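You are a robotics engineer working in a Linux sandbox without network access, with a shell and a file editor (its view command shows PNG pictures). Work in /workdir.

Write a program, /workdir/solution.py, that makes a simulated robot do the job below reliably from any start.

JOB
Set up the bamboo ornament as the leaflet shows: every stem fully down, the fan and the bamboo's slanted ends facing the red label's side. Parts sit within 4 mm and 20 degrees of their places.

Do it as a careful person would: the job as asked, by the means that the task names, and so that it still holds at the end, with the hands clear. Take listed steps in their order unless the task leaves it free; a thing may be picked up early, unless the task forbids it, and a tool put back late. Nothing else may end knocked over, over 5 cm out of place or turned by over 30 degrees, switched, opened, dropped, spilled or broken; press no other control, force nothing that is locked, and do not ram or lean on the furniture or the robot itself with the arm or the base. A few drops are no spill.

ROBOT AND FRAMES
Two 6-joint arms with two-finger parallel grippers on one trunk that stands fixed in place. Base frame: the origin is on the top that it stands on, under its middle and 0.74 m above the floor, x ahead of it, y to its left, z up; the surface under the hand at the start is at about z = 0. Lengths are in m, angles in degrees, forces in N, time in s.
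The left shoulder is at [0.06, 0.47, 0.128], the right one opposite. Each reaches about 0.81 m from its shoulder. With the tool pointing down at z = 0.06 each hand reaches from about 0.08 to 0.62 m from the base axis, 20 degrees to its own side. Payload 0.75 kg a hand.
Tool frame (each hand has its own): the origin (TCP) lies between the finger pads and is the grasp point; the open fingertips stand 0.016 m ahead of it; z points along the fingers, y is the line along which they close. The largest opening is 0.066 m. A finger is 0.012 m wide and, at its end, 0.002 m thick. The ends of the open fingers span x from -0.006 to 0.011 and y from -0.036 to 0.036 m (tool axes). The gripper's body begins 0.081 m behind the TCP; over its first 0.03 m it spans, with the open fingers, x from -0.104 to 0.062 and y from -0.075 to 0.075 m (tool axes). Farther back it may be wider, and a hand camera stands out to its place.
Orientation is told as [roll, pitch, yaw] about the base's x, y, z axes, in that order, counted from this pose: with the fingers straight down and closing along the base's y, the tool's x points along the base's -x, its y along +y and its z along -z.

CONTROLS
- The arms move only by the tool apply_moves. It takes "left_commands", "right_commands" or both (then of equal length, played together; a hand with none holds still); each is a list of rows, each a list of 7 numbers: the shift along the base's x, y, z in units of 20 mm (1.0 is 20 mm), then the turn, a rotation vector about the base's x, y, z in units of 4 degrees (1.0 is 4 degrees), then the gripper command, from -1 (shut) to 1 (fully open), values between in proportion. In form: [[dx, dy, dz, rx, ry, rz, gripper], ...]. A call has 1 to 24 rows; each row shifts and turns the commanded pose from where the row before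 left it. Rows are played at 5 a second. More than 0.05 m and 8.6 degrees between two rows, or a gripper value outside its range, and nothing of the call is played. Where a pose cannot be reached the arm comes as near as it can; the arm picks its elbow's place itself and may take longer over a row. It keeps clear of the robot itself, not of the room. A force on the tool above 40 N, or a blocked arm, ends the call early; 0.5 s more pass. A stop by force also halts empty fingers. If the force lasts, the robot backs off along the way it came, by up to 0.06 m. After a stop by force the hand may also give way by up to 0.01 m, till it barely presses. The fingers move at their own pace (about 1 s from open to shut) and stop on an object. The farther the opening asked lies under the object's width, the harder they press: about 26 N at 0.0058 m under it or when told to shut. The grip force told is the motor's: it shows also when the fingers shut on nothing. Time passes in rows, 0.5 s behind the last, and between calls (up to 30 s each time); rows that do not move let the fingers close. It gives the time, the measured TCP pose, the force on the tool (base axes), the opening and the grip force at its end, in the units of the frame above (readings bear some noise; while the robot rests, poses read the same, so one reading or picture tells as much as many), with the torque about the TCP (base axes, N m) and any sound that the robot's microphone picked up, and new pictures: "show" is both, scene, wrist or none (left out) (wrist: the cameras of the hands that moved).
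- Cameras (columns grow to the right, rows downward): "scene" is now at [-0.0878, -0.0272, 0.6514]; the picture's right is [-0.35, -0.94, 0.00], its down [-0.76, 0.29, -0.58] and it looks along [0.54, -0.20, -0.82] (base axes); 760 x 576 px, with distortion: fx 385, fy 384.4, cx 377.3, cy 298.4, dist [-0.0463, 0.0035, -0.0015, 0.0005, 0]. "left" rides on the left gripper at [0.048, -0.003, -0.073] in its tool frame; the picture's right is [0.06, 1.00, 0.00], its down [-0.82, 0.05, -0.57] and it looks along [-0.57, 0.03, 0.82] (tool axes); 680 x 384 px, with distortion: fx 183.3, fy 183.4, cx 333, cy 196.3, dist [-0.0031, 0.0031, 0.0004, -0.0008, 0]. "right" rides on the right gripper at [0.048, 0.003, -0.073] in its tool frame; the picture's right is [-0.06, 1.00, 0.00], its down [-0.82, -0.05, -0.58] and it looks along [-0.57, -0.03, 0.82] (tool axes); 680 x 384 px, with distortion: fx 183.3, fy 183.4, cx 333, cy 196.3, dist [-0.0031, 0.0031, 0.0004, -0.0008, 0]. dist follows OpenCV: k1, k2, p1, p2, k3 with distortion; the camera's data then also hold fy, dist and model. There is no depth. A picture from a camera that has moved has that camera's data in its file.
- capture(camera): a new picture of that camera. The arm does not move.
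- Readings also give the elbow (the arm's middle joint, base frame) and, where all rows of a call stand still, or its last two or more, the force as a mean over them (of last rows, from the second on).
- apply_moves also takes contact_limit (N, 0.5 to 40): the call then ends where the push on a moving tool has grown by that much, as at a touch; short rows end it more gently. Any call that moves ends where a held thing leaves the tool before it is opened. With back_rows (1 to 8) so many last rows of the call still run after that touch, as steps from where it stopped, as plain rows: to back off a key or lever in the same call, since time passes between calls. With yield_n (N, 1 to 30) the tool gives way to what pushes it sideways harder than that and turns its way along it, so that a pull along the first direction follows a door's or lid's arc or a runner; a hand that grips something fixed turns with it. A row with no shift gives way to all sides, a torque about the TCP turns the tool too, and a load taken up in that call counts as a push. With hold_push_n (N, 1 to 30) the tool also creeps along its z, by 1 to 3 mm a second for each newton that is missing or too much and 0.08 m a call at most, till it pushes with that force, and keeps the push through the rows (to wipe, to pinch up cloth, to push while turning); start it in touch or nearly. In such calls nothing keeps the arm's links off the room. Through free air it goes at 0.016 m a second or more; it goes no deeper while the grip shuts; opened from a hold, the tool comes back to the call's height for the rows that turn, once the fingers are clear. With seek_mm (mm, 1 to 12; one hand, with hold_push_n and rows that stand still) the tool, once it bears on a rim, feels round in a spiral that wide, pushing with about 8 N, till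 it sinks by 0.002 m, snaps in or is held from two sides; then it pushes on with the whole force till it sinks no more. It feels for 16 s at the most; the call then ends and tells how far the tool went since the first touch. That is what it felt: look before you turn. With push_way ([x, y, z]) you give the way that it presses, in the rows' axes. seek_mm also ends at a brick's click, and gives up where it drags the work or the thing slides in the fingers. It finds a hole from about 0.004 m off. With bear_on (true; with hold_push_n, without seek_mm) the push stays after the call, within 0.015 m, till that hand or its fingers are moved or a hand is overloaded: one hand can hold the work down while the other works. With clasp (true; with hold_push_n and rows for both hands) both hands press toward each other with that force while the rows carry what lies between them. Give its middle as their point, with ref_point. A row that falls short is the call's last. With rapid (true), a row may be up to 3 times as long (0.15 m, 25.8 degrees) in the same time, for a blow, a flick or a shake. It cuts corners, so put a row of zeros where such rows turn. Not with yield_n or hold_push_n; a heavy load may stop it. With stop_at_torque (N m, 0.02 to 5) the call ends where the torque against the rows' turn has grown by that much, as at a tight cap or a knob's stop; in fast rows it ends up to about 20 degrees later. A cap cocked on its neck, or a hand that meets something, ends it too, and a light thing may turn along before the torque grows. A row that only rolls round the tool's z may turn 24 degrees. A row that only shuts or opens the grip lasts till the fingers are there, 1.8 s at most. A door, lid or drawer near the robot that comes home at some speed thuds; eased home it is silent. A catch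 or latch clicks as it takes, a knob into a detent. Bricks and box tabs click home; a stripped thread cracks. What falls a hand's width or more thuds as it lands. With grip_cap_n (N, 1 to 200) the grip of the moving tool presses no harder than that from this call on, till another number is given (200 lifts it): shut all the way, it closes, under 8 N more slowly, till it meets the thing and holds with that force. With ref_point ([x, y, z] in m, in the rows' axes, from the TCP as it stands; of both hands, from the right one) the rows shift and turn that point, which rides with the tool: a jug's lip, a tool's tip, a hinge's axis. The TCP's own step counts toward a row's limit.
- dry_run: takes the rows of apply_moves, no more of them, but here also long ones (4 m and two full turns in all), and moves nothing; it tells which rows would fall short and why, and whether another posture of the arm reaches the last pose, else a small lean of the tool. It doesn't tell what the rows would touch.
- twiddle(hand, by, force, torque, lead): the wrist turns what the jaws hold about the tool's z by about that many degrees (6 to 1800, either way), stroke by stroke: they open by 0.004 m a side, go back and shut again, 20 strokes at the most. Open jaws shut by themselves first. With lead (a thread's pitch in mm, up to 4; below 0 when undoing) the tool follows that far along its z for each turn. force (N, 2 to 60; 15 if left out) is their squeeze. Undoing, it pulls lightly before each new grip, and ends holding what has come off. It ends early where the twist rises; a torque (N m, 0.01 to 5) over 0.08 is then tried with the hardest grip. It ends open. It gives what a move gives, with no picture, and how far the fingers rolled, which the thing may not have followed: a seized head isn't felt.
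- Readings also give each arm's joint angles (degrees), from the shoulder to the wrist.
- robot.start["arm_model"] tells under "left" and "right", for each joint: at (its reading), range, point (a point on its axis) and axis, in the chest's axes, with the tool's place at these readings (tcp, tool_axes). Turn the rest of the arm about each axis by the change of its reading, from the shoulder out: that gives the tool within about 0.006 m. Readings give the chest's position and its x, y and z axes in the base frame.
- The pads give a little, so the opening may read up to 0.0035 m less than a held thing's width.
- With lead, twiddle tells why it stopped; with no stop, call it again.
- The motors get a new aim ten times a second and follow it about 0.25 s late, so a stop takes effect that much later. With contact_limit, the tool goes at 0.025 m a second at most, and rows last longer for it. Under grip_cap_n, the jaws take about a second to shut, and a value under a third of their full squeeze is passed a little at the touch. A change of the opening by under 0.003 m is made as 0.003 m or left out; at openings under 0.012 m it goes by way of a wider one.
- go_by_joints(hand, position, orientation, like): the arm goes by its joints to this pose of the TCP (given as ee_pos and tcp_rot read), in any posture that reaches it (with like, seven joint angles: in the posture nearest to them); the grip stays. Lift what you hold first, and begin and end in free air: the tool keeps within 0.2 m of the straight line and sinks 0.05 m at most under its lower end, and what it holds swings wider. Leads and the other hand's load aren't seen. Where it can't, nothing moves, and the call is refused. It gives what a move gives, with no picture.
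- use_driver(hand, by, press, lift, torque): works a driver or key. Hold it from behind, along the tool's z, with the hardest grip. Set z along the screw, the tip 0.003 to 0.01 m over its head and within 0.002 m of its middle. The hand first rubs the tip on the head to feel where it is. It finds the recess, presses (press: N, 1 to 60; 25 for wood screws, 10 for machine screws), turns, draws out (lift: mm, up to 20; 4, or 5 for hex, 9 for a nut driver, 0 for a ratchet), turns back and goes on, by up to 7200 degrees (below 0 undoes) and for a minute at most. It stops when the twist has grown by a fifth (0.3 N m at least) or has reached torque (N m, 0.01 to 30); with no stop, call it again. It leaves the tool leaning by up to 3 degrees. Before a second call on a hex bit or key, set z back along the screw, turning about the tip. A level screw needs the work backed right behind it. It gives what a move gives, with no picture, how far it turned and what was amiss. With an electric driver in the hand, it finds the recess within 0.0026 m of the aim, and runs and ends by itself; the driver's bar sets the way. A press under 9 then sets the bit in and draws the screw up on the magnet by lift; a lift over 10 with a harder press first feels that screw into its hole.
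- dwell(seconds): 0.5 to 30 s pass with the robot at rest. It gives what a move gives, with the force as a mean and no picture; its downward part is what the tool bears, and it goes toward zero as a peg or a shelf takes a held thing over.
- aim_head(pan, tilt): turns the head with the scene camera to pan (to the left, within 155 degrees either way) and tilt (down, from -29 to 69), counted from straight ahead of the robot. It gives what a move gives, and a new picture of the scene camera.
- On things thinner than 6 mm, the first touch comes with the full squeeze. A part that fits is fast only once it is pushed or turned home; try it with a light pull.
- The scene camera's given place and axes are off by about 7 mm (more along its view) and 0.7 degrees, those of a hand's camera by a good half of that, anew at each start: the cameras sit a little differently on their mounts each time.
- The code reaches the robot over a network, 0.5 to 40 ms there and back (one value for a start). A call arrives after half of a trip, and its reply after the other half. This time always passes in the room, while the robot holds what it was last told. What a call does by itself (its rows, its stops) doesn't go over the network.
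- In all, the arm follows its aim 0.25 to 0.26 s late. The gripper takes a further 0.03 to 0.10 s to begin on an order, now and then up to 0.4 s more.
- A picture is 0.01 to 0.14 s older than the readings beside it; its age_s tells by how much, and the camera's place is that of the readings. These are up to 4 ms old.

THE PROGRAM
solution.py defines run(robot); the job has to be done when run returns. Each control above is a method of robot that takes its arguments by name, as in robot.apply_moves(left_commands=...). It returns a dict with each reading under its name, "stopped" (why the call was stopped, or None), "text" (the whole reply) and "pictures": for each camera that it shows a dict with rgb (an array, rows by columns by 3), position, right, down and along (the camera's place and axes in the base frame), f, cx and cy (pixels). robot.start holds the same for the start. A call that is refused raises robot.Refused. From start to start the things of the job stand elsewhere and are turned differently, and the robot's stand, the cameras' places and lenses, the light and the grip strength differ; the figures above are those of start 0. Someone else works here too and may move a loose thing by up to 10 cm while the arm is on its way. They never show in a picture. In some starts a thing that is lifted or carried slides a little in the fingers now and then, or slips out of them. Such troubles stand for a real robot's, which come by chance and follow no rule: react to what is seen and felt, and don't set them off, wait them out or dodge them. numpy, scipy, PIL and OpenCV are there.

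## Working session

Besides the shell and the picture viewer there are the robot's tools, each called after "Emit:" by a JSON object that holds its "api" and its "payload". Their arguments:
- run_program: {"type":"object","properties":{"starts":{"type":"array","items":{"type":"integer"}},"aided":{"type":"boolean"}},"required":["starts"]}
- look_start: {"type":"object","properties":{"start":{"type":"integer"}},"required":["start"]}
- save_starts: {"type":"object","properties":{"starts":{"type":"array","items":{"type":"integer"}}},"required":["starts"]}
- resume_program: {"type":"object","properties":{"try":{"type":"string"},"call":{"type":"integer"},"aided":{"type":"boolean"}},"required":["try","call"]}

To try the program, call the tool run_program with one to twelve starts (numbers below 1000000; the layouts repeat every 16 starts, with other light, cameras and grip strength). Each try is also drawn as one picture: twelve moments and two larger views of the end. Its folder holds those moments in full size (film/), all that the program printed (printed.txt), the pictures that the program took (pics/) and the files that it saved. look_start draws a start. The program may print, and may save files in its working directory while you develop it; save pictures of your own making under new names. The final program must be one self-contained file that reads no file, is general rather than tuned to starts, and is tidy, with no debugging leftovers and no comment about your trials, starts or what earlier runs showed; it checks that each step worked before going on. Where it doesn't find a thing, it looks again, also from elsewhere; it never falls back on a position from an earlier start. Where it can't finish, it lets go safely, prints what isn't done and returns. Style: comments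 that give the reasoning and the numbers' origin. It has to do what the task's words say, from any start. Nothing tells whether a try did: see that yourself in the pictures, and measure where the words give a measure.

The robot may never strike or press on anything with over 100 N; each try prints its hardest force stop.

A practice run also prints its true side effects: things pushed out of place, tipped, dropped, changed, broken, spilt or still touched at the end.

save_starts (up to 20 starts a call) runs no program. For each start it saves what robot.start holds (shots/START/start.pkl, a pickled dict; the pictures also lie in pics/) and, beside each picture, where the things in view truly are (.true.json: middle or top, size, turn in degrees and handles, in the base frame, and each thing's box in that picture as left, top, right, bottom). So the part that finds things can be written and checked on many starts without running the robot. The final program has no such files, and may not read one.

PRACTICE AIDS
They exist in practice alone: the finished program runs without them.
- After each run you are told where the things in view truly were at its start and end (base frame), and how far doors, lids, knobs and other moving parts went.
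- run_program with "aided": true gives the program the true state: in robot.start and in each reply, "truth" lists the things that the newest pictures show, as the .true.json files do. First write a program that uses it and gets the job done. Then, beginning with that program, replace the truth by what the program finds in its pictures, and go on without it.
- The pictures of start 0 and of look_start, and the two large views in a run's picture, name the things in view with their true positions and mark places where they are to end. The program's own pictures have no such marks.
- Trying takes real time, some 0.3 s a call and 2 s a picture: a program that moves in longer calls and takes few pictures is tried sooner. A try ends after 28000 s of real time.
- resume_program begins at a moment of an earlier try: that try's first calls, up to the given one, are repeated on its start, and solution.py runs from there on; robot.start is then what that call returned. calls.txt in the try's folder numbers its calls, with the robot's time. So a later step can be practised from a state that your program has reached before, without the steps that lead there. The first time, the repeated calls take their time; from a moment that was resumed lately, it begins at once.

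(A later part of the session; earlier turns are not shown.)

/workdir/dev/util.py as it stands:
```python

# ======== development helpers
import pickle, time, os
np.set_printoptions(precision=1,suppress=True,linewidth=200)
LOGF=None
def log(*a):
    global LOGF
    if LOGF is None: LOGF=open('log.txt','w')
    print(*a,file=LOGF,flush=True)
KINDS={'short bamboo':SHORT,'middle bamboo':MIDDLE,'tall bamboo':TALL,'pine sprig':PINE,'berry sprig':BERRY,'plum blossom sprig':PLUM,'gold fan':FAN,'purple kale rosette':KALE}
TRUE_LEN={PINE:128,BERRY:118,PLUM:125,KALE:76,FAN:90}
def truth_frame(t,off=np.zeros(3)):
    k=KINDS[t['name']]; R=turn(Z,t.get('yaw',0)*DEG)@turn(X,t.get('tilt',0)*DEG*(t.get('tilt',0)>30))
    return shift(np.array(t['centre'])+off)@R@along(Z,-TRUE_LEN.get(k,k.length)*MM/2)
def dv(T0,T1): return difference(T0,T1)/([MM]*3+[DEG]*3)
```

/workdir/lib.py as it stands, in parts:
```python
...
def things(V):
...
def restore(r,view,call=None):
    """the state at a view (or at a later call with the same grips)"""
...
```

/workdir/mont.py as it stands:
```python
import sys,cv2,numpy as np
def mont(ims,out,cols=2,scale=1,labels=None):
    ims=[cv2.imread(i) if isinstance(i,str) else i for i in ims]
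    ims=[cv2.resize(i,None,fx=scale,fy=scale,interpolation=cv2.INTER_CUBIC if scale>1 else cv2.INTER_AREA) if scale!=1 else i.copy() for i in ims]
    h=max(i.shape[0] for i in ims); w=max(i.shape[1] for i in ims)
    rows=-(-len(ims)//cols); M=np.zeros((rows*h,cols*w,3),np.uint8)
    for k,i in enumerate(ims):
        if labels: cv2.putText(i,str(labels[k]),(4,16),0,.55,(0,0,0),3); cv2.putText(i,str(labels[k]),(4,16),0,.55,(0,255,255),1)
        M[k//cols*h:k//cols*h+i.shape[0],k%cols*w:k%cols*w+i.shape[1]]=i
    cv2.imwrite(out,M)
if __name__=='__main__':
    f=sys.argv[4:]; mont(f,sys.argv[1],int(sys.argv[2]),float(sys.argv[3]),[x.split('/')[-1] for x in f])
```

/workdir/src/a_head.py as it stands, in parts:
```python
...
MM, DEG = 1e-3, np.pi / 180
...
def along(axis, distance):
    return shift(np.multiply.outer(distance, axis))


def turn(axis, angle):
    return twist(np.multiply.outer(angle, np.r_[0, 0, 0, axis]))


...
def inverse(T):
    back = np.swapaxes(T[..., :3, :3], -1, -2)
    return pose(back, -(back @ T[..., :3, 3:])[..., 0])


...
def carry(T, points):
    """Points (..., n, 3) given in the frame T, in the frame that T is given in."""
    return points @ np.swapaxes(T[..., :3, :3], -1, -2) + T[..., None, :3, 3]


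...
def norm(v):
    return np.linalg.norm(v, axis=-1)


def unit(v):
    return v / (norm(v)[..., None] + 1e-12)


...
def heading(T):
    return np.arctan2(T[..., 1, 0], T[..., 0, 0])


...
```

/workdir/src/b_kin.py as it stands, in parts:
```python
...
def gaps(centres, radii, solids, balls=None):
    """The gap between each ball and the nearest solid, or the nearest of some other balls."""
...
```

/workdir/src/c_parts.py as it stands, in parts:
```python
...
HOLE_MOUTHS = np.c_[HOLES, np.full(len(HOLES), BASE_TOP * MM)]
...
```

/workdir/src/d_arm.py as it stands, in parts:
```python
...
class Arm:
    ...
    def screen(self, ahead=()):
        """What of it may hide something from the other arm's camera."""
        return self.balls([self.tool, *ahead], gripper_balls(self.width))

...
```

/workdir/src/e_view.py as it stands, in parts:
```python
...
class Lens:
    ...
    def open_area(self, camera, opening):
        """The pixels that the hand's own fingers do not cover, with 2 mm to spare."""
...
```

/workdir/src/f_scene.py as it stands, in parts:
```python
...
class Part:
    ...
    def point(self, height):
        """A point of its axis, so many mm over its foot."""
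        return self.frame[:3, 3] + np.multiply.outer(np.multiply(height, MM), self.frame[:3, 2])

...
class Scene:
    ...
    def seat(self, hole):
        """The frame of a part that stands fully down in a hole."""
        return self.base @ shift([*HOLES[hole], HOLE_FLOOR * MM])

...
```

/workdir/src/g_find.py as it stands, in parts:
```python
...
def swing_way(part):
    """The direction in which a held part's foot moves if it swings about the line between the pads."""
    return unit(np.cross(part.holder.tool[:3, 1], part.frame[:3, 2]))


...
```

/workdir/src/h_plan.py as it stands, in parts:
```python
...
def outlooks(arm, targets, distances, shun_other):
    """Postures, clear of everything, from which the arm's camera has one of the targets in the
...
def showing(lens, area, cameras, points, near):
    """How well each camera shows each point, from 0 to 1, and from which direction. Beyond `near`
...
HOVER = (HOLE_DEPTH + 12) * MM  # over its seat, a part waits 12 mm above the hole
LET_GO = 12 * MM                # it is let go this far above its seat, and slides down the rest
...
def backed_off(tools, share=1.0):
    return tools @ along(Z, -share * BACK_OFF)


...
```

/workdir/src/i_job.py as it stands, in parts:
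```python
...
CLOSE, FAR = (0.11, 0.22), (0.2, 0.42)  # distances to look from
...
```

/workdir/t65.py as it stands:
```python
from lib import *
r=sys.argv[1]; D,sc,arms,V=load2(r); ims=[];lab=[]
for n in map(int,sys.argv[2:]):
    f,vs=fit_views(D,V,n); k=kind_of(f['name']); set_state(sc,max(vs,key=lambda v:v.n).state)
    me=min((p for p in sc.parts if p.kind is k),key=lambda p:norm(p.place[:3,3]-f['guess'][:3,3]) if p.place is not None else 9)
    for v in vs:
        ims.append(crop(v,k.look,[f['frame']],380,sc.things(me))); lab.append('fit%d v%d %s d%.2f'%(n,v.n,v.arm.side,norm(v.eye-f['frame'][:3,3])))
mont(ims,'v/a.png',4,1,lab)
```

```bash
cd /workdir && sed -n 146,207p runs/024_start210/log.txt | cut -c1-170
```

```text
      fit#111 pine  [59, 60] 1.05/231  [ 0.4  0.5  0.5  0.1 -1.3  0. ] TRUE [-0.9  0.2 -0. ] tilt 1/1 yaw -164.0/-102
      fit#112 pine  [59, 60] 1.06/232  [ 0.6  0.6  0.6  0.  -1.2  0. ] TRUE [-0.7  0.1 -0.1] tilt 1/1 yaw -164.0/-102
      fit#113 pine  [59, 60] 1.04/233  [ 0.1  0.5  0.7  0.1 -1.6  0. ] TRUE [-0.9  0.4 -0.2] tilt 1/1 yaw -164.0/-102
      fit#114 pine  [59, 60] 1.04/235  [ 0.3  0.5  1.   0.1 -1.5  0. ] TRUE [-0.8  0.2 -0.5] tilt 1/1 yaw -164.0/-102
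     sight -> foot [0.6 1.2 1.2] axis [ 0.4 -0.8]
      fit#115 pine  [61, 62] 0.69/201  [-0.8 -0.7 -0.8 -0.8  1.7  0. ] TRUE [-0.1  1.1  0.4] tilt 0/1 yaw -163.0/-102
      fit#116 pine  [61, 62] 0.72/190  [-1.  -0.9 -4.7 -0.7  2.2  0. ] TRUE [-0.3  1.4  4.4] tilt 0/2 yaw -163.0/-102
      fit#117 pine  [61, 62] 0.70/193  [-1.2 -0.9 -4.6 -0.7  1.6  0. ] TRUE [-0.4  1.4  4.2] tilt 0/1 yaw -163.0/-102
      fit#118 pine  [61, 62] 0.71/192  [-1.  -0.9 -4.5 -0.7  2.   0. ] TRUE [-0.3  1.3  4.2] tilt 0/2 yaw -163.0/-102
     sight -> foot [-1.1 -1.5 21.6] axis [-0.9  1.2]
       settle [ 0.2  3.   1.  -0.3  1.4 -0.5] 1 [ 0.1 -0.1 -1.1  0.   0.2 -0.2]
      fit#119 pine  [63, 64] 0.71/189 BLIND [-0.1  0.5 -1.3 -0.1  0.2  0. ] TRUE [-0.7  2.   2.1] tilt 1/0 yaw -164.0/-102
      fit#120 pine  [63, 64] 0.74/189  [-1.6 -0.1 -1.2  0.2  1.7  0. ] TRUE [-1.8  3.7  2. ] tilt 1/2 yaw -164.0/-102
      fit#121 pine  [63, 64] 0.72/189  [-2.1 -0.2 -2.   0.3  1.2  0. ] TRUE [-1.9  4.   2.8] tilt 1/1 yaw -164.0/-102
      fit#122 pine  [63, 64] 0.72/189  [-2.  -0.2 -1.9  0.3  1.3  0. ] TRUE [-1.9  4.   2.8] tilt 1/1 yaw -164.0/-102
     sight -> foot [ 0.8 -0.2 10.9] axis [-0.2  0.1]
     lower (-0.0 -0.2 6.1|2.9) (0.1 0.1 2.6|3.1) (0.0 0.0 -1.1|2.9) (0.1 0.5 -1.6|7.5) (0.0 0.5 -1.5|-4.1)
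      fit#123 pine  [65, 66] 0.71/179 BLIND [-0.1  0.1 -0.1 -0.1  0.2  0. ] TRUE [0.  1.7 1.5] tilt 2/0 yaw -164.0/-103
      fit#124 pine  [65, 66] 0.70/181  [-0.1 -0.1  1.7  0.3  3.6  0. ] TRUE [-0.4  2.8 -0.5] tilt 2/4 yaw -164.0/-103
      fit#125 pine  [65, 66] 0.71/181  [-0.1 -0.2  1.8  0.3  3.5  0. ] TRUE [-0.5  2.7 -0.5] tilt 2/4 yaw -164.0/-103
      fit#126 pine  [65, 66] 0.71/180  [-0.1 -0.   1.7  0.3  3.6  0. ] TRUE [-0.4  2.8 -0.4] tilt 2/4 yaw -164.0/-103
     sight -> foot [ 0.3  0.3 -1.5] axis [-0.2  0.2]
       settle [ 1.5 -0.2  1.2  0.4  0.4 -0. ] 0 [ 1.5 -0.2  1.2  0.4  0.4 -0. ]
     lower (0.4 0.9 5.5|3.2) (-0.7 0.7 2.1|3.0) (-0.4 0.3 -1.5|2.1) (-0.2 0.5 -1.9|8.4) (0.5 -0.1 -1.7|-5.2)
      fit#127 pine  [67, 68] 0.55/195  [-0.1  0.5  1.5  0.6  3.7  0. ] TRUE [ 0.1  2.2 -0.3] tilt 2/4 yaw -164.0/-103
      fit#128 pine  [67, 68] 0.56/199  [2.2 0.5 1.5 0.6 6.9 0. ] TRUE [ 0.5  1.1 -0.4] tilt 2/7 yaw -164.0/-103
      fit#129 pine  [67, 68] 0.56/197  [1.2 0.5 1.6 0.7 5.5 0. ] TRUE [ 0.3  1.6 -0.4] tilt 2/6 yaw -164.0/-103
      fit#130 pine  [67, 68] 0.56/202  [2.2 0.4 1.6 0.7 6.9 0. ] TRUE [ 0.4  1.2 -0.5] tilt 2/7 yaw -164.0/-103
     sight -> foot [ 1.5 -6.1  0.5] axis [-1.   3.8]
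       settle [ 2.5  0.6 -0.   0.1  4.1  0.6] 1 [ 0.4  0.1 -0.6 -0.2  0.3 -0.2]
     lower (-0.5 0.1 6.8|3.3) (-0.0 0.6 4.0|2.9) (-0.7 0.6 -0.3|2.4) (-0.7 0.6 -0.6|7.2) (-0.1 0.6 -0.6|-3.6)
      fit#131 block [69, 70] 0.28/139  [ 0.5 -0.9  0.   0.   0.  -8.6] 
      fit#132 pine  [69, 70] 0.50/199  [-0.8 -0.3  0.9  0.   2.   0. ] TRUE [-0.7  4.2 -0.3] tilt 6/2 yaw -164.0/-102
      fit#133 pine  [69, 70] 0.57/199  [ 0.6  0.5  0.7 -1.4 -5.   0. ] TRUE [ 0.7  0.8 -0.2] tilt 6/6 yaw -164.0/-102
      fit#134 pine  [69, 70] 0.56/201  [ 1.1  0.7  0.7 -1.5 -4.8  0. ] TRUE [ 0.9  0.5 -0.2] tilt 6/5 yaw -164.0/-102
      fit#135 pine  [69, 70] 0.57/201  [ 1.   0.7  0.7 -1.6 -4.8  0. ] TRUE [ 0.9  0.5 -0.2] tilt 6/5 yaw -164.0/-102
     sight -> foot [ 1.3 -3.1  0.4] axis [-0.7  1.6]
       settle [ 1.2 -0.2 -1.5 -0.1  1.9 -0.2] 1 [ 0.4 -0.   0.2  0.1  0.4 -0. ]
     lower (-1.2 -0.7 6.3|2.8) (0.8 -1.4 2.5|2.7) (0.3 -1.5 0.2|4.1) (0.4 -1.8 0.1|9.5) (0.4 -2.0 0.2|-3.4)
      fit#136 pine  [71, 72] 0.51/198  [ 0.7 -0.2  0.4 -0.1  1.   0. ] TRUE [-1.   3.7 -0.6] tilt 8/1 yaw -164.0/-103
      fit#137 pine  [71, 72] 0.57/199  [ 1.5  0.6  0.3 -1.3 -7.1  0. ] TRUE [ 0.3  0.8 -0.6] tilt 8/8 yaw -164.0/-103
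      fit#138 pine  [71, 72] 0.57/198  [ 1.6  0.7  0.3 -1.5 -7.1  0. ] TRUE [ 0.4  0.7 -0.6] tilt 8/8 yaw -164.0/-103
      fit#139 pine  [71, 72] 0.57/201  [ 1.7  0.8  0.3 -1.6 -7.   0. ] TRUE [ 0.5  0.6 -0.6] tilt 8/8 yaw -164.0/-103
     sight -> foot [ 0.9 -2.9  0.6] axis [-0.4  0.5]
       settle [ 3.   0.5 -1.5  0.3  1.   0.3] 0 [ 3.   0.5 -1.5  0.3  1.   0.3]
     lower (0.2 -0.1 6.4|1.7) (1.1 0.1 3.0|2.1) (2.5 0.3 1.0|5.3) (2.8 0.6 0.8|10.4) (3.0 0.6 1.1|-3.5)
      fit#140 pine  [73, 74] 0.43/210  [-0.2 -0.7  1.6  1.7  5.3  0. ] TRUE [-1.5  5.7 -2.8] tilt 8/6 yaw -164.0/-103
      fit#141 pine  [73, 74] 0.55/193  [ 2.8  1.4 -0.4 -1.7 -7.   0. ] TRUE [ 1.5 -0.2 -0.7] tilt 8/7 yaw -164.0/-103
      fit#142 pine  [73, 74] 0.54/192  [ 2.7  1.4 -0.4 -1.7 -7.1  0. ] TRUE [ 1.5 -0.2 -0.7] tilt 8/7 yaw -164.0/-103
      fit#143 pine  [73, 74] 0.54/192  [ 2.6  1.3 -0.5 -1.7 -7.1  0. ] TRUE [ 1.5 -0.1 -0.7] tilt 8/7 yaw -164.0/-103
      fit#144 pine  [73, 74] 0.48/203  [ 3.4 -0.4  0.1  0.2 -0.8  0. ] TRUE [ 0.   0.6 -1.1] tilt 8/0 yaw -164.0/-102
      fit#145 pine  [73, 74, 75] 0.47/277  [ 4.1  0.3 -0.2  0.5 -1.3  0. ] TRUE [ 0.6  0.4 -0.6] tilt 8/0 yaw -164.0/-102
      fit#146 pine  [73, 74, 75] 0.59/252  [ 1.3  0.5 -1.1 -0.3 -8.7  0. ] TRUE [0.4 1.  0.1] tilt 8/8 yaw -164.0/-103
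      fit#147 pine  [73, 74, 75] 0.59/257  [ 1.4  0.8 -0.9 -0.7 -8.5  0. ] TRUE [ 0.6  1.  -0.1] tilt 8/8 yaw -164.0/-103
      fit#148 pine  [73, 74, 75] 0.59/257  [ 1.4  0.7 -0.9 -0.6 -8.6  0. ] TRUE [ 0.5  1.  -0.1] tilt 8/8 yaw -164.0/-103
      fit#149 pine  [73, 74, 75] 0.49/253  [ 3.4  0.5 -4.   0.3 -2.2  0. ] TRUE [0.6 0.9 3.2] tilt 8/1 yaw -164.0/-102
      fit#150 pine  [73, 74, 75, 76] 0.48/314  [ 3.9  0.4 -1.2  0.7 -1.8  0. ] TRUE [ 0.3  0.3 -0.2] tilt 8/1 yaw -164.0/-102
      fit#151 pine  [73, 74, 75, 76] 0.58/280  [ 1.2  0.8 -1.6 -0.1 -8.8  0. ] TRUE [0.2 0.9 0.1] tilt 8/8 yaw -164.0/-103
      fit#152 pine  [73, 74, 75, 76] 0.58/277  [ 1.4  0.8 -1.7 -0.1 -8.5  0. ] TRUE [0.3 0.8 0.1] tilt 8/8 yaw -164.0/-103
      fit#153 pine  [73, 74, 75, 76] 0.58/279  [ 1.3  0.6 -1.7  0.1 -8.7  0. ] TRUE [0.2 0.9 0.1] tilt 8/8 yaw -164.0/-103
      fit#154 pine  [73, 74, 75, 76] 0.47/302  [ 3.6  0.6 -2.3  0.7 -2.1  0. ] TRUE [0.4 0.5 0.9] tilt 8/1 yaw -164.0/-102
[509 c220 cpu86 r10673] recover ('TROUBLE', Unseen('the pine sprig is not seen in the fingers'), [0.0283, 0.0661])
```

```bash
cd /workdir && sed -n '40,78p;130,161p' runs/024_start204/log.txt | cut -c1-170
```

```text
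[180 c41 cpu39 r9852] insert ('left', 'turned 270')
      fit#63 short [20, 21] 0.64/133  [-0.8 -0.4  0.9  0.5 -0.6 -2.1] TRUE [ 0.5 -0.5  0. ] tilt 1/1 yaw -3.0/-7
      fit#64 short [20, 21] 0.65/132  [-2.4 -0.8  1.3  0.9 -2.  -8.8] TRUE [ 1.9 -1.3 -0.4] tilt 1/2 yaw -3.0/-13
      fit#65 short [20, 21] 0.65/132  [-2.4 -0.7  1.3  0.8 -2.  -7.3] TRUE [ 1.9 -1.4 -0.4] tilt 1/2 yaw -3.0/-12
      fit#66 short [20, 21] 0.65/132  [-2.4 -0.7  1.3  0.8 -2.  -7. ] TRUE [ 1.9 -1.4 -0.4] tilt 1/2 yaw -3.0/-12
     sight -> foot [-0.3 -1.5 24.5] axis [-0.8 -0.2]
       settle [-2.2 -1.9 -1.2  1.2 -0.4  2. ] 5 [-0.6 -0.9 -0.3 -0.   0.2 -0.1]
      fit#67 short [22, 23] 0.65/141  [ 0.4 -0.7  0.  -0.2  1.   3.6] TRUE [-0.2 -0.7  0.5] tilt 1/1 yaw -1.0/-1
      fit#68 short [22, 23] 0.67/139  [ 0.5 -0.7  0.  -0.3  1.2  5. ] TRUE [-0.3 -0.6  0.5] tilt 1/1 yaw -1.0/1
      fit#69 short [22, 23] 0.67/140  [ 0.5 -0.8  0.  -0.3  1.2  5.3] TRUE [-0.3 -0.6  0.5] tilt 1/1 yaw -1.0/1
      fit#70 short [22, 23] 0.67/141  [ 0.6 -0.8  0.  -0.3  1.2  5.3] TRUE [-0.3 -0.6  0.5] tilt 1/1 yaw -1.0/1
     sight -> foot [-1.5  0.5 11. ] axis [ 1.1 -0.4]
     lower (-1.3 -0.3 11.1|1.2) (-0.3 -1.4 7.9|2.7) (0.5 0.1 -0.0|-1.0) (1.6 0.4 -0.8|2.1) (0.8 -0.7 -1.5|3.8) (0.7 -0.1 -6.0|3.4) (1.0 -0.0 -10.9|3.8) (0.9 -0.2 -16.3|3.
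      fit#71 short [24, 25] 0.86/168  [ 0.1 -0.3 -0.1  0.  -0.1  0.1] TRUE [ 0.2 -0.4 -0.1] tilt 1/1 yaw -1.0/-1
     sight -> foot [  0.9  -0.  -17.4] axis [0.9 0.3]
      fit#72 short [26, 27] 0.97/236  [ 0.1  0.2  0.1 -0.  -0.1  3.3] TRUE [0.7 0.4 0.4] tilt 0/0 yaw 3.0/3 col 0.00
      fit#73 short [26, 28, 27] 0.81/322  [ 0.1  0.4 -0.   0.1  0.   3. ] TRUE [0.7 0.2 0.5] tilt 0/0 yaw 3.0/2 col -0.04
      fit#74 short [26, 28, 27, 29] 0.84/515  [ 0.2  0.4 -0.  -0.1 -0.1  3.1] TRUE [0.5 0.5 0.5] tilt 0/0 yaw 3.0/2 col -0.02
     verify -> short  z -0.0 yaw -83
     first_grasp -> cost 0.8
[234 c71 cpu44 r9984] pick ('right', 'short bamboo', 'h72 t0 d0 az70', 'TRUE [0.5 0.5 0.5] tilt 0/0 yaw 3.0/2')
      fit#75 short [30] 0.81/228  [-0.2  0.   0.9  0.5 -0.1  0.9] TRUE [ 0.7  0.5 -0.3] tilt 0/0 yaw 3.0/3 col -0.01
       settle [-0.7  0.3  1.9  0.3  0.2  0.8] 0 [-0.7  0.3  1.9  0.3  0.2  0.8]
       settle [ 0.6 -0.4 -0.5 -0.1  0.1 -0.2] 0 [ 0.6 -0.4 -0.5 -0.1  0.1 -0.2]
       shut 26.1 32.2
      fit#76 short [31] 0.24/170  [ 1.7  1.  -2.2  0.   1.9 -0.7] TRUE [  0.4  -0.7 -14. ] tilt 1/1 yaw -2.0/3
      fit#77 short [31] 0.82/96  [ -1.5  -0.2   1.8  -1.1 -16.3  -1.4] TRUE [ -0.7   0.  -18.4] tilt 1/17 yaw -2.0/1
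      fit#78 short [31] 0.79/97  [ -1.5  -0.2   1.8  -1.1 -16.2  -1. ] TRUE [ -0.7   0.  -18.4] tilt 1/17 yaw -2.0/2
      fit#79 short [31] 0.74/109  [  0.7  -0.9  -3.    2.9 -16.  -15. ] TRUE [ -1.8  -2.1 -13.6] tilt 1/17 yaw -2.0/-12
      fit#80 short [31] 0.60/152  [ -2.7   1.1  -6.8   3.2  -1.2 -12.8] TRUE [ 2.1  2.8 -9.5] tilt 1/4 yaw -2.0/-9
     pick -> width 25.7 force [ 0.8 -0.1 -5.2]
     seating -> cost 0.3
[245 c78 cpu45 r10009] insert ('right', 'turned 0')
      fit#81 short [32, 33] 0.46/136  [ 0.1 -0.7  2.1 -0.3 -1.7 -0.1] TRUE [  4.7  -3.5 -19.7] tilt 18/2 yaw 81.0/85
      fit#82 short [32, 33] 0.73/239  [ -3.9  -0.1 -16.7   1.4  17.1  -3. ] TRUE [-0.7 -0.1 -1.2] tilt 18/17 yaw 81.0/82
      fit#83 short [32, 33] 0.73/242  [ -3.9  -0.1 -16.7   1.6  16.9  -2.5] TRUE [-0.6 -0.1 -1.2] tilt 18/17 yaw 81.0/82
      fit#84 short [32, 33] 0.73/239  [ -3.9  -0.2 -16.8   1.3  17.2  -3.1] TRUE [-0.8 -0.2 -1.2] tilt 18/17 yaw 81.0/81
      fit#85 short [32, 33] 0.47/136  [ 0.  -0.9  2.2 -0.6 -1.8 -0.5] TRUE [  4.6  -3.7 -19.8] tilt 18/2 yaw 81.0/85
[260 c83 cpu47 r10046] recover ('TROUBLE', Trouble('the short bamboo has shifted in the fingers'), [0.0257, 0.0659])
      fit#108 block [53] 0.64/59  [0.3 2.7 0.  0.  0.  0.1] 
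     pick -> width 26.1 force [ 0.8 -0.8 -4.5]
     seating -> cost 3.7
[384 c147 cpu62 r10323] insert ('left', 'turned 0')
      fit#109 tall  [54, 55] 0.70/140  [-1.9  0.9  1.8  0.5 -1.   4. ] TRUE [-0.5 -0.6 -0.1] tilt 1/1 yaw 94.0/89
      fit#110 tall  [54, 55] 0.74/143  [-2.3  1.2  1.9  0.3 -1.2  7.4] TRUE [-0.4 -0.8 -0.2] tilt 1/1 yaw 94.0/93
      fit#111 tall  [54, 55] 0.73/143  [-2.3  1.2  1.9  0.3 -1.2  7.4] TRUE [-0.4 -0.8 -0.2] tilt 1/1 yaw 94.0/93
      fit#112 tall  [54, 55] 0.73/143  [-2.3  1.2  1.9  0.3 -1.2  7.4] TRUE [-0.4 -0.8 -0.2] tilt 1/1 yaw 94.0/93
     sight -> foot [-8.6 12.5 24.6] axis [-1.1 -0.2]
       settle [  8.4   3.2 -13.5  -3.5  -0.8  -2. ] 2 [-0.  -1.4  1.8 -0.   0.3  0.3]
      fit#113 tall  [56, 57] 0.64/149  [-1.1 -0.4 -0.7 -0.1 -0.7 -0.6] TRUE [-0.2 -0.5  1.1] tilt 1/1 yaw 90.0/85
      fit#114 tall  [56, 57] 0.64/149  [-1.2 -0.5 -0.7 -0.  -0.7 -0.6] TRUE [-0.1 -0.5  1.1] tilt 1/1 yaw 90.0/85
      fit#115 tall  [56, 57] 0.65/150  [-1.3 -0.4 -0.7 -0.1 -0.8  0.3] TRUE [-0.1 -0.5  1.1] tilt 1/1 yaw 90.0/86
      fit#116 tall  [56, 57] 0.64/149  [-1.2 -0.5 -0.7 -0.1 -0.7 -0.4] TRUE [-0.1 -0.5  1.1] tilt 1/1 yaw 90.0/85
     sight -> foot [-1.9  2.1  1.4] axis [-0.1 -0.6]
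     lower (-1.3 -3.8 8.4|-4.0) (-1.5 -3.8 6.9|-3.5)
      fit#117 tall  [58, 59] 0.22/155  [-0.7  0.4 -0.5 -0.6 -0.4 -0.3] TRUE [ 0.3 -0.4  9.2] tilt 1/1 yaw 90.0/84
      fit#118 tall  [58, 59] 0.62/155  [-0.5  0.2  8.9 -0.2 -0.2  8.7] TRUE [ 0.2 -0.6 -0.1] tilt 1/1 yaw 90.0/93
      fit#119 tall  [58, 59] 0.24/138  [ -4.2   0.8   4.2  -3.8 -16.4  10.3] TRUE [-6.6  6.5  2.4] tilt 1/18 yaw 90.0/93
      fit#120 tall  [58, 59] 0.35/128  [  5.6  -0.2   9.4  -2.2 -12.7   3.1] TRUE [-11.4  11.2  -2.1] tilt 1/14 yaw 90.0/87
      fit#121 tall  [58, 59] 0.60/155  [-0.1  0.   8.8 -0.1  0.   6. ] TRUE [ 0.1 -0.5 -0. ] tilt 1/1 yaw 90.0/90
      fit#122 tall  [58, 59, 60] 0.24/274  [ 0.5  0.2 -0.7 -0.5  0.6 -0.4] TRUE [0.  0.4 9.9] tilt 1/1 yaw 90.0/84
      fit#123 tall  [58, 59, 60] 0.25/273  [ 0.7  0.3 -1.1 -0.5  0.6  2.6] TRUE [-0.1  0.4 10.2] tilt 1/1 yaw 90.0/87
      fit#124 tall  [58, 59, 60] 0.26/276  [ 1.   0.1 -0.5 -0.4  0.7  1.8] TRUE [-0.2  0.6  9.6] tilt 1/1 yaw 90.0/86
      fit#125 tall  [58, 59, 60] 0.59/253  [-0.3  0.4  9.2 -0.4  0.5  3.2] TRUE [ 0.5 -0.5 -0. ] tilt 1/1 yaw 90.0/88
      fit#126 tall  [58, 59, 60] 0.60/256  [-0.2  0.3  9.2 -0.4  0.5  3.1] TRUE [ 0.5 -0.4 -0.1] tilt 1/1 yaw 90.0/87
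      fit#127 tall  [58, 59, 60, 61] 0.24/297  [ 0.2 -0.3  0.5 -0.6  0.5 -0.9] TRUE [0.9 0.4 8.2] tilt 0/1 yaw 90.0/83
      fit#128 tall  [58, 59, 60, 61] 0.58/274  [-0.6  0.   9.7 -0.6  0.4  1.8] TRUE [ 1.4 -0.4 -0.9] tilt 0/1 yaw 90.0/86
      fit#129 tall  [58, 59, 60, 61] 0.24/299  [ 0.4 -0.4  0.3 -0.5  0.6  1.2] TRUE [0.9 0.5 8.5] tilt 0/1 yaw 90.0/86
      fit#130 tall  [58, 59, 60, 61] 0.31/229  [ -6.4  -0.5  13.8  -1.5 -16.4  -4.7] TRUE [-3.6  5.9 -7.1] tilt 0/17 yaw 90.0/78
      fit#131 tall  [58, 59, 60, 61] 0.60/275  [-0.6 -0.   9.7 -0.6  0.4  1.4] TRUE [ 1.4 -0.4 -0.9] tilt 0/1 yaw 90.0/86
[433 c166 cpu75 r10450] recover ('TROUBLE', Unseen('the tall bamboo is not seen in the fingers'), [0.0659, 0.0257])
```

```bash
cd /workdir && sed -n 120,146p runs/024_start210/log.txt | cut -c1-170; python t65.py 024_start210 115 119 | tail -3
```

```text
     sight -> foot [ 0.3 -0.  23.6] axis [-0.5 -0.8]
       settle [-2.  -1.3 -0.1 -0.3  0.4  0.9] 0 [-2.  -1.3 -0.1 -0.3  0.4  0.9]
      fit#100 pine  [51, 52] 0.80/182  [-0.2  0.2 -1.6 -0.4 -0.9  0. ] TRUE [-0.8  1.  -0.6] tilt 2/1 yaw 26.0/-2
      fit#101 pine  [51, 52] 0.82/182  [-0.5  0.3 -1.7 -0.5 -1.2  0. ] TRUE [-0.7  0.7 -0.5] tilt 2/1 yaw 26.0/-2
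      fit#102 pine  [51, 52] 0.82/181  [-0.6  0.3 -1.7 -0.5 -1.2  0. ] TRUE [-0.7  0.7 -0.5] tilt 2/1 yaw 26.0/-2
      fit#103 pine  [51, 52] 0.81/181  [-0.6  0.3 -1.7 -0.5 -1.3  0. ] TRUE [-0.7  0.7 -0.5] tilt 2/1 yaw 26.0/-2
     sight -> foot [ 0.   0.3 11.6] axis [0.  0.7]
     lower (0.2 0.3 6.6|3.8) (-0.1 -0.8 2.9|4.6) (0.3 -0.4 -0.7|3.2) (0.2 -0.7 -4.5|3.8) (0.4 0.1 -7.6|2.9) (0.0 -0.7 -12.9|3.1) (0.0 -0.1 -18.4|3.1)
      fit#104 pine  [53, 54] 0.78/145  [-0.3  0.1  0.7 -0.  -0.2  0. ] TRUE [-0.9  1.5 -0.8] tilt 2/1 yaw 26.0/-2
      fit#105 pine  [53, 54] 0.80/142  [-0.5  0.1  0.2  0.  -0.3  0. ] TRUE [-0.9  1.4 -0.3] tilt 2/1 yaw 26.0/-2
      fit#106 pine  [53, 54] 0.80/142  [-0.4  0.1  0.2  0.  -0.2  0. ] TRUE [-0.9  1.4 -0.3] tilt 2/1 yaw 26.0/-2
      fit#107 pine  [53, 54] 0.78/147  [-0.7  0.3  0.6 -0.2 -0.5  0. ] TRUE [-0.9  1.2 -0.7] tilt 2/2 yaw 26.0/-2
     sight -> foot [ -0.1  -0.  -18.2] axis [-0.1  1.2]
      fit#108 pine  [55, 56] 0.70/165  [ 0.  -0.1 -0.3  0.7  0.2  0. ] TRUE [-0.2  0.7  0.3] tilt 0/1 yaw 25.0/-2 col 0.76
     verify -> pine   z -0.3 yaw 90
[369 c149 cpu65 r10350] fill ================ 4 pine sprig
     first_grasp -> cost 3.3
[369 c149 cpu66 r10350] pick ('right', 'pine sprig', 'h82 t80 d-7 az210', 'TRUE [-0.7  0.2  0.4] tilt 90/90 yaw 129.0/130')
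      fit#109 pine  [57] 1.26/140  [ 0.8  0.   0.6  0.1 -0.5  0. ] TRUE [-0.8 -0.5 -0.6] tilt 90/90 yaw 129.0/129 col 0.53
       settle [ 1.2 -1.5  0.6 -0.1 -1.  -0.1] 0 [ 1.2 -1.5  0.6 -0.1 -1.  -0.1]
       settle [ 0.1 -0.4 -0.9  0.2  0.2  0.1] 0 [ 0.1 -0.4 -0.9  0.2  0.2  0.1]
       shut 28.3 32.5
      fit#110 pine  [58] 1.16/118  [-0.   0.1  0.6  0.   0.8  0. ] TRUE [-1.7 -0.3 -0.9] tilt 89/91 yaw 129.0/128
     pick -> width 28.3 force [ 0.7  0.  -4.9]
     seating -> cost 0.2
[390 c159 cpu67 r10389] insert ('right', 'turned 350')
      fit#111 pine  [59, 60] 1.05/231  [ 0.4  0.5  0.5  0.1 -1.3  0. ] TRUE [-0.9  0.2 -0. ] tilt 1/1 yaw -164.0/-102
```

View /workdir/v/a.png

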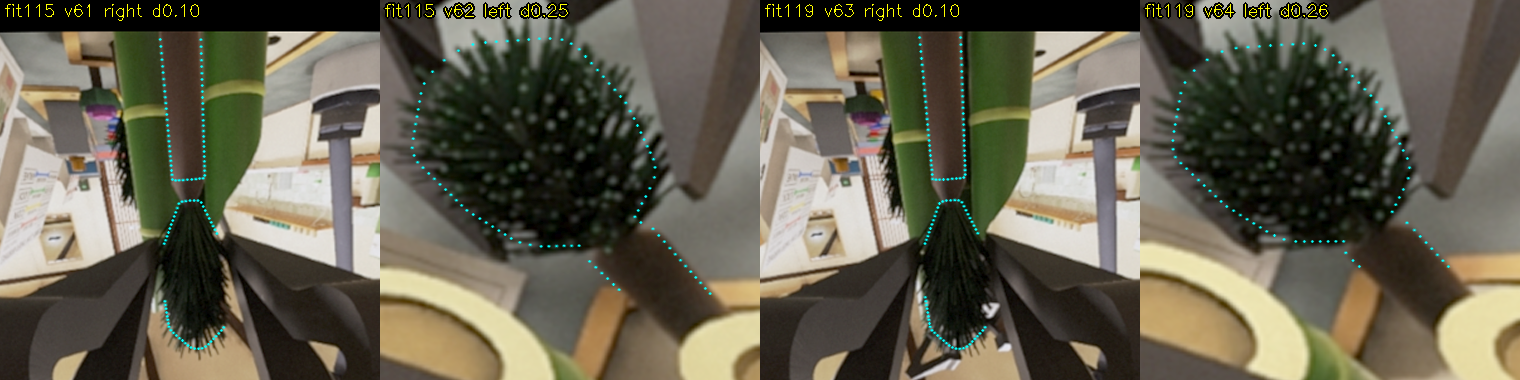

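```bash
cd /workdir && cat lib.py | head -90; ls -t t*.py | head -8; grep -l "offers" t*.py
```

```text
import pickle,sys,time,types,glob
exec(''.join(open(f).read() for f in sorted(glob.glob('/workdir/src/*.py'))+['/workdir/dev/util.py']))
from mont import mont
def load(r):
    D=pickle.load(open(f'/workdir/runs/{r}/views.pkl','rb')); rob=types.SimpleNamespace(start=D['start']); scene=Scene()
    arms={s:Arm(rob,s,scene) for s in('right','left')}; arms['right'].other,arms['left'].other=arms['left'],arms['right']
    for s in arms: arms[s].errors=D['errors'][s]
    V=[]
    for d in D['views']:
        v=View.__new__(View); v.arm=arms[d['side']]; v.lens=v.arm.lens; v.__dict__.update({k:d[k] for k in d if k!='side'}); v.__dict__.setdefault('screen',None); v.place(); v.bits=(colour_bits(v.rgb)|OPEN)*v.lens.open_area(v.arm.camera,v.opening); V.append(v)
    scene.base=D['base']; return scene,arms,V
def rect(v,frame,x,y,res=.25):
    xs=np.arange(x[0],x[1],res); ys=np.arange(y[1],y[0],-res); P=np.stack([*np.meshgrid(xs,ys),np.zeros((len(ys),len(xs)))],-1)*MM
    uv=v.pixels(carry(frame,P.reshape(-1,3))).reshape(len(ys),len(xs),2).astype(np.float32)
    return cv2.remap(v.rgb[...,::-1].copy(),uv[...,0],uv[...,1],cv2.INTER_CUBIC)
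def ticks(im,x,y,res=.25,step=10):
    im=im.copy()
    for t in range(int(np.ceil(x[0]/step))*step,int(x[1]),step):
        c=int((t-x[0])/res); cv2.line(im,(c,im.shape[0]-8),(c,im.shape[0]),(255,255,0),1); cv2.putText(im,str(t),(c-8,im.shape[0]-10),0,.3,(255,255,0),1)
    for t in range(int(np.ceil(y[0]/step))*step,int(y[1]),step):
        r=int((y[1]-t)/res); cv2.line(im,(0,r),(8,r),(255,255,0),1); cv2.putText(im,str(t),(10,r+3),0,.3,(255,255,0),1)
    return im

def recal(sc,arms,V):
    S=[(v,*h) for v in V if v.tag=='survey' for h in [find_holes(v)] if h]; sc.base,m=calibrate([arms['right'],arms['left']],S)
    for v in V: v.place()
    b=[t for v in V for t in v.truth or [] if t['name']=='ornament base']
    if b: sc.off=sc.base[:3,3]-np.array(b[0]['centre'])*[1,1,0]

RUNS=sorted(r[5:] for r in glob.glob('/workdir/runs/00[89]_*'.replace('/workdir/','')))
import os
def loadc(r):
    """load, with a cached recalibration"""
    sc,arms,V=load(r); f=f'/workdir/runs/{r}/cal.pkl'
    if not os.path.exists(f):
        S=[(v,*h) for v in V if v.tag.startswith(('survey','close')) for h in [find_holes(v)] if h]; A=[arms['right'],arms['left']]
        base,m=calibrate(A,S); base,m=calibrate(A,[s for s,x in zip(S,m) if x<1.1])
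        pickle.dump((base,{s:a.errors for s,a in arms.items()}),open(f,'wb'))
    sc.base,e=pickle.load(open(f,'rb'))
    for s in arms: arms[s].errors=e[s]
    for v in V: v.place()
    b=[t for v in V for t in v.truth or [] if t['name']=='ornament base'][0]
    c=np.array(b['centre'])*[1,1,0]; sc.T=shift(sc.base[:3,3]-c)
    return sc,arms,V
def things(V):
    th={}
    for v in V:
        for t in v.truth or []:
            n=t['name']
            if n=='pine sprig':
                k=[k for k in th if k.startswith('pine') and norm(np.subtract(th[k]['centre'],t['centre']))<.02]
                n=k[0] if k else f'pine{len(th)}'
            th.setdefault(n,t)
    return th
def true_scene(sc,V):
    th=things([v for v in V if v.tag=='survey']); allth=things(V)
    sc.parts=[Part(KINDS[t['name']],sc.T@truth_frame(t)) for t in th.values() if t['name'] in KINDS]; sc.stands={}
    for n,t in allth.items():
        F=sc.T@shift(np.array(t['centre'])*[1,1,0])@turn(Z,t.get('yaw',0)*DEG)
        if 'stand' in n:
            a,b=np.array(t['size'][:2])*500; sc.stands[round(a),round(b)]=Solid(F,(-a,a),(-b,b),(0,28))
        if 'leaflet' in n: sc.leaflet=F@along(Y,-.0965)
    sc.unseen=[]
def draw(v,look,frame,im=None,col=(0,255,255),k=1,solids=None):
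    if im is None: im=cv2.resize(v.rgb[...,::-1],None,fx=k,fy=k,interpolation=cv2.INTER_CUBIC)
    P=outline(look,frame,v)[0]; W=carry(frame,P)
    if solids is not None and len(W): W=W[unhidden(v.eye,W,solids)]
    for x,y in (v.pixels(W)+.5)*k-.5: cv2.circle(im,(int(round(x)),int(round(y))),1 if k>2 else 0,col,-1)
    return im
def crop(v,look,frames,size=300,solids=None,gamma=.7):
    P=v.pixels(carry(frames[0],np.vstack([p.points for p in look.pieces]))); P=np.clip(P,0,v.lens.size); c=(P.min(0)+P.max(0))/2; h=max((P.max(0)-P.min(0)).max()/2*1.2,20); k=size/2/h
    M=np.array([[k,0,size/2-k*c[0]],[0,k,size/2-k*c[1]]]); im=cv2.warpAffine(v.rgb[...,::-1],M,(size,size),flags=cv2.INTER_CUBIC); im=(255*(im/255.)**gamma).astype(np.uint8)
    for F,col in zip(frames,[(255,255,0),(0,0,255),(255,0,255)]):
        W=carry(F,outline(look,F,v)[0])
        if solids is not None and len(W): W=W[unhidden(v.eye,W,solids)]
        for x,y in v.pixels(W)@M[:,:2].T+M[:,2]: cv2.circle(im,(int(round(x*8)),int(round(y*8))),6,col,-1,cv2.LINE_AA,3)
    return im
def err(p,F):
    """centre error (mm), axis error, yaw error"""
    c=np.array([[0,0,p.kind.length*MM/2]]); d=(carry(F,c)-carry(p.frame,c))[0]/MM
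    return d,np.arccos(np.clip(F[:3,2]@p.frame[:3,2],-1,1))/DEG,(wrapped((heading(F)-heading(p.frame))*(2 if p.kind is FAN else 1))/(2 if p.kind is FAN else 1)/DEG if p.kind.faces else 0)
def paint(v):
    im=(cv2.cvtColor(v.rgb,cv2.COLOR_RGB2GRAY)[...,None]*np.ones(3)*.3).astype(np.uint8)
    for b,c in [(PALE,(200,200,200)),(WOOD,(120,190,210)),(BROWN,(20,70,140)),(NEEDLES,(200,160,0)),(GREEN,(0,220,0)),(GOLD,(0,255,255)),(RED,(0,0,255)),(PINK,(200,130,255)),(PURPLE,(255,0,150))]: im[v.bits&b>0]=c
    im[v.bits==0]=0
    return im

def load2(r):
    """a traced run of the full program"""
    if not r.startswith('/'): r=glob.glob(f'/workdir/runs/*{r}')[-1]
t110.py
t109.py
t108.py
t107.py
t105.py
t106.py
t104.py
t103.py
t27.py
```

```bash
cd /workdir && sed -n 90,150p lib.py; cat t110.py | head -30
```

```text
    if not r.startswith('/'): r=glob.glob(f'/workdir/runs/*{r}')[-1]
    D=pickle.load(open(f'{r}/views.pkl','rb')); rob=types.SimpleNamespace(start=D['start']); scene=Scene()
    arms={s:Arm(rob,s,scene) for s in('right','left')}; arms['right'].other,arms['left'].other=arms['left'],arms['right']
    for s in arms: arms[s].errors=D['errors'][s]
    class VS:
        def __init__(s): s.c={}
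        def __len__(s): return len(D['views'])
        def __getitem__(s,n):
            if isinstance(n,slice): return [s[i] for i in range(*n.indices(len(s)))]
            if n not in s.c:
                d=D['views'][n]
                v=View.__new__(View); v.arm=arms[d['side']]; v.lens=v.arm.lens; v.__dict__.update({k:d[k] for k in d if k not in('side','jpg')}); v.raw=cv2.imdecode(d['jpg'],1); v.n=n; v.place(); s.c[n]=v
            return s.c[n]
    V=VS(); S=[V[i] for i,d in enumerate(D['views']) if d['tag']=='survey']
    for a in arms.values(): balance(a.lens,[v for v in S if v.arm is a])
    for v in S: v.place()
    return D,scene,arms,V
def set_state(sc,st):
    sc.base,sc.leaflet=st['base'],st['leaflet']; sc.unseen=[]
    sc.stands={h:Solid(f@along(Z,-STAND_TOP/2*MM),(-h[0],h[0]),(-h[1],h[1]),(0,STAND_TOP)) for h,f in st['stands'].items()}
    for p,(F,lost,holder) in zip(sc.parts,st['parts']): p.place=F; p.lost=lost or bool(holder)
def fit_views(D,V,n):
    f=D['fits'][n]; vs=[V[i] for i in f['views']]
    for v,c in zip(vs,f['cams']): v.camera=c
    return f,vs
def kind_of(name): return next(k for k in ORDER if k.name==name)
def restore(r,view,call=None):
    """the state at a view (or at a later call with the same grips)"""
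    D,sc,arms,V=load2(r); v=V[view]; set_state(sc,v.state); mv=D['moves']
    def at(c):
        for a in arms.values():
            for m in mv[:c][::-1]:
                if m[0]==a.side: a.reading=m[2]; a.width=m[4]; a.opening=m[4]; break
    at(v.call)
    for p,s in zip(sc.parts,v.state['parts']):
        if s[2]: p.lost=False; p.pass_to(arms[s[2]])
    if call: at(call)
    return D,sc,arms,V
def blockers(arm,q,lim=.02):
    c,r=arm_balls(q,arm.shoulder,arm.on_tool())
    for s in arm.scene.obstacles():
        d=s.distance(c)-r
        if d.min()<lim: print('   solid',(s.frame[:3,3]/MM).round().tolist(),(s.half/MM).round().tolist(),'ball',d.argmin(),'of',len(c),round(d.min()/MM))
    oc,orr=arm.other.claim(); d=cdist(c,oc)-orr-r[:,None]
    if d.min()<lim: print('   other',round(d.min()/MM))
# find_stands on the survey's views, with the parts as found
from lib import *
for r in sys.argv[1:]:
  for d in sorted(glob.glob(f'/workdir/runs/{r}*')):
    try: D,sc,arms,V=load2(d)
    except Exception as e: continue
    W=D['views']; tr={}
    for w in W:
        for t in w['truth'] or []:
            if t['name'] in('bamboo stand','sprig stand','ornament base'): tr.setdefault(t['name'],t)
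    first=[i for i,w in enumerate(W) if w['tag']=='pick'][0]; st=W[first]['state']; off=st['base'][:2,3]-tr['ornament base']['centre'][:2]; e=[]
    set_state(sc,st); sc.stands={}; t0=time.time(); find_stands(V[:first],sc); S={h:s.frame for h,s in sc.stands.items()}
    for h,n in zip(STANDS,('bamboo stand','sprig stand')):
        e.append('NONE' if h not in S else '%.0f/%.0f'%(norm(S[h][:2,3]-off-tr[n]['centre'][:2])/MM,wrapped((heading(S[h])-tr[n]['yaw']*DEG)*(4 if h[0]==h[1] else 2))/(4 if h[0]==h[1] else 2)/DEG) if n in tr else '?')
    print(d[-3:].strip('t'),*e,'%.0fs;'%(time.time()-t0),end=' ',flush=True)
```

```bash
cd /workdir && cat > t111.py <<'EOF'
# watch views: what the best offers see of the hole, with the angular leeway of each point
from lib import *
r,n,hole=sys.argv[1],int(sys.argv[2]),int(sys.argv[3])
D,sc,arms,V=restore(r,n); part=[p for p in sc.parts if p.holder][0]; arm=part.holder; o=arm.other
spot=carry(sc.base,HOLE_MOUTHS)[hole]
turned=heading(part.frame)-heading(sc.base)
tool_at=lambda h: sc.seat(hole)@turn(Z,turned)@along(Z,h)@inverse(part.grip)
arm.ahead=[tool_at(HOVER),tool_at(LET_GO),backed_off(tool_at(LET_GO))]
points=np.vstack([part.point([3]),spot+np.outer([4,13,26,42,12+part.kind.heart],Z*MM),carry(sc.base,HOLE_MOUTHS+4*MM*Z)])
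weights=np.r_[1,3,3,1.5,1,1.5,[.25]*9]; solids=sc.things(); screen=arm.screen(arm.ahead[:1])
def angle(eyes):
    toward=eyes[...,None,:]-points; length=norm(toward)[...,None]
    steps=np.minimum(np.r_[4,8,13:60:7,62:250:12]*MM,length-25*MM)
    probes=points[:,None]+steps[...,None]*(toward/length)[...,None,:]
    return (gaps(probes,0.,solids,screen)/steps).min(-1)/DEG
np.set_printoptions(precision=1,suppress=True,linewidth=200)
print('taken',angle(V[n+1].eye)[:6],(V[n+1].eye-spot)/MM)
area=cv2.erode(o.lens.open_area(o.camera,o.width),np.ones((21,21),np.uint8))
for rep in range(3):
    targets=points[sc.rng.choice(len(points),4000,p=weights/weights.sum())]
    q,cams=outlooks(o,targets,CLOSE,True); gain,_=showing(o.lens,area,cams,points,np.mean(CLOSE)); A=angle(cams[:,:3,3])
    cw=1-.6*(unit(cams[:,:3,3]-spot)@swing_way(part))**2
    print(len(q),'offers')
    for name,f in (('0',A>0),('2',A>2),('graded',(A>0)*np.interp(A,[0,2],[.4,1]))):
        g=(gain*f)@weights*cw; b=g.argmax(); print('  ',name,round(g[b],2),A[b,:6],(cams[b,:3,3]-spot)/MM)
EOF
python t111.py 024_start210 61 4
```

```text
taken [ 0.5  0.4 -0.2  2.3  6.1 10.9] [-72.8  95.  242.1]
60 offers
   0 1.87 [-1.8 -1.2 -1.5 -1.   0.3  6.4] [-46.9 132.  187.5]
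   2 1.54 [2.7 5.  5.1 5.3 5.4 5.3] [ 66.7 195.8  94.8]
   graded 1.61 [-1.8 -1.2 -1.5 -1.   0.3  6.4] [-46.9 132.  187.5]
51 offers
   0 3.35 [ 0.9 -0.9  0.1  0.8  4.4 13.6] [-72.2  78.7 212.9]
   2 0.69 [ 0.9 -0.9  0.1  0.8  4.4 13.6] [-72.2  78.7 212.9]
   graded 2.11 [ 0.9 -0.9  0.1  0.8  4.4 13.6] [-72.2  78.7 212.9]
63 offers
   0 4.38 [ 1.6  0.9  0.9  0.9  1.2 10.4] [-169.6   85.4  111.9]
   2 1.5 [ 7.2  9.3  9.5  9.7  9.9 10. ] [ 77.4 178.1  84.2]
   graded 3.29 [ 1.6  0.9  0.9  0.9  1.2 10.4] [-169.6   85.4  111.9]
```

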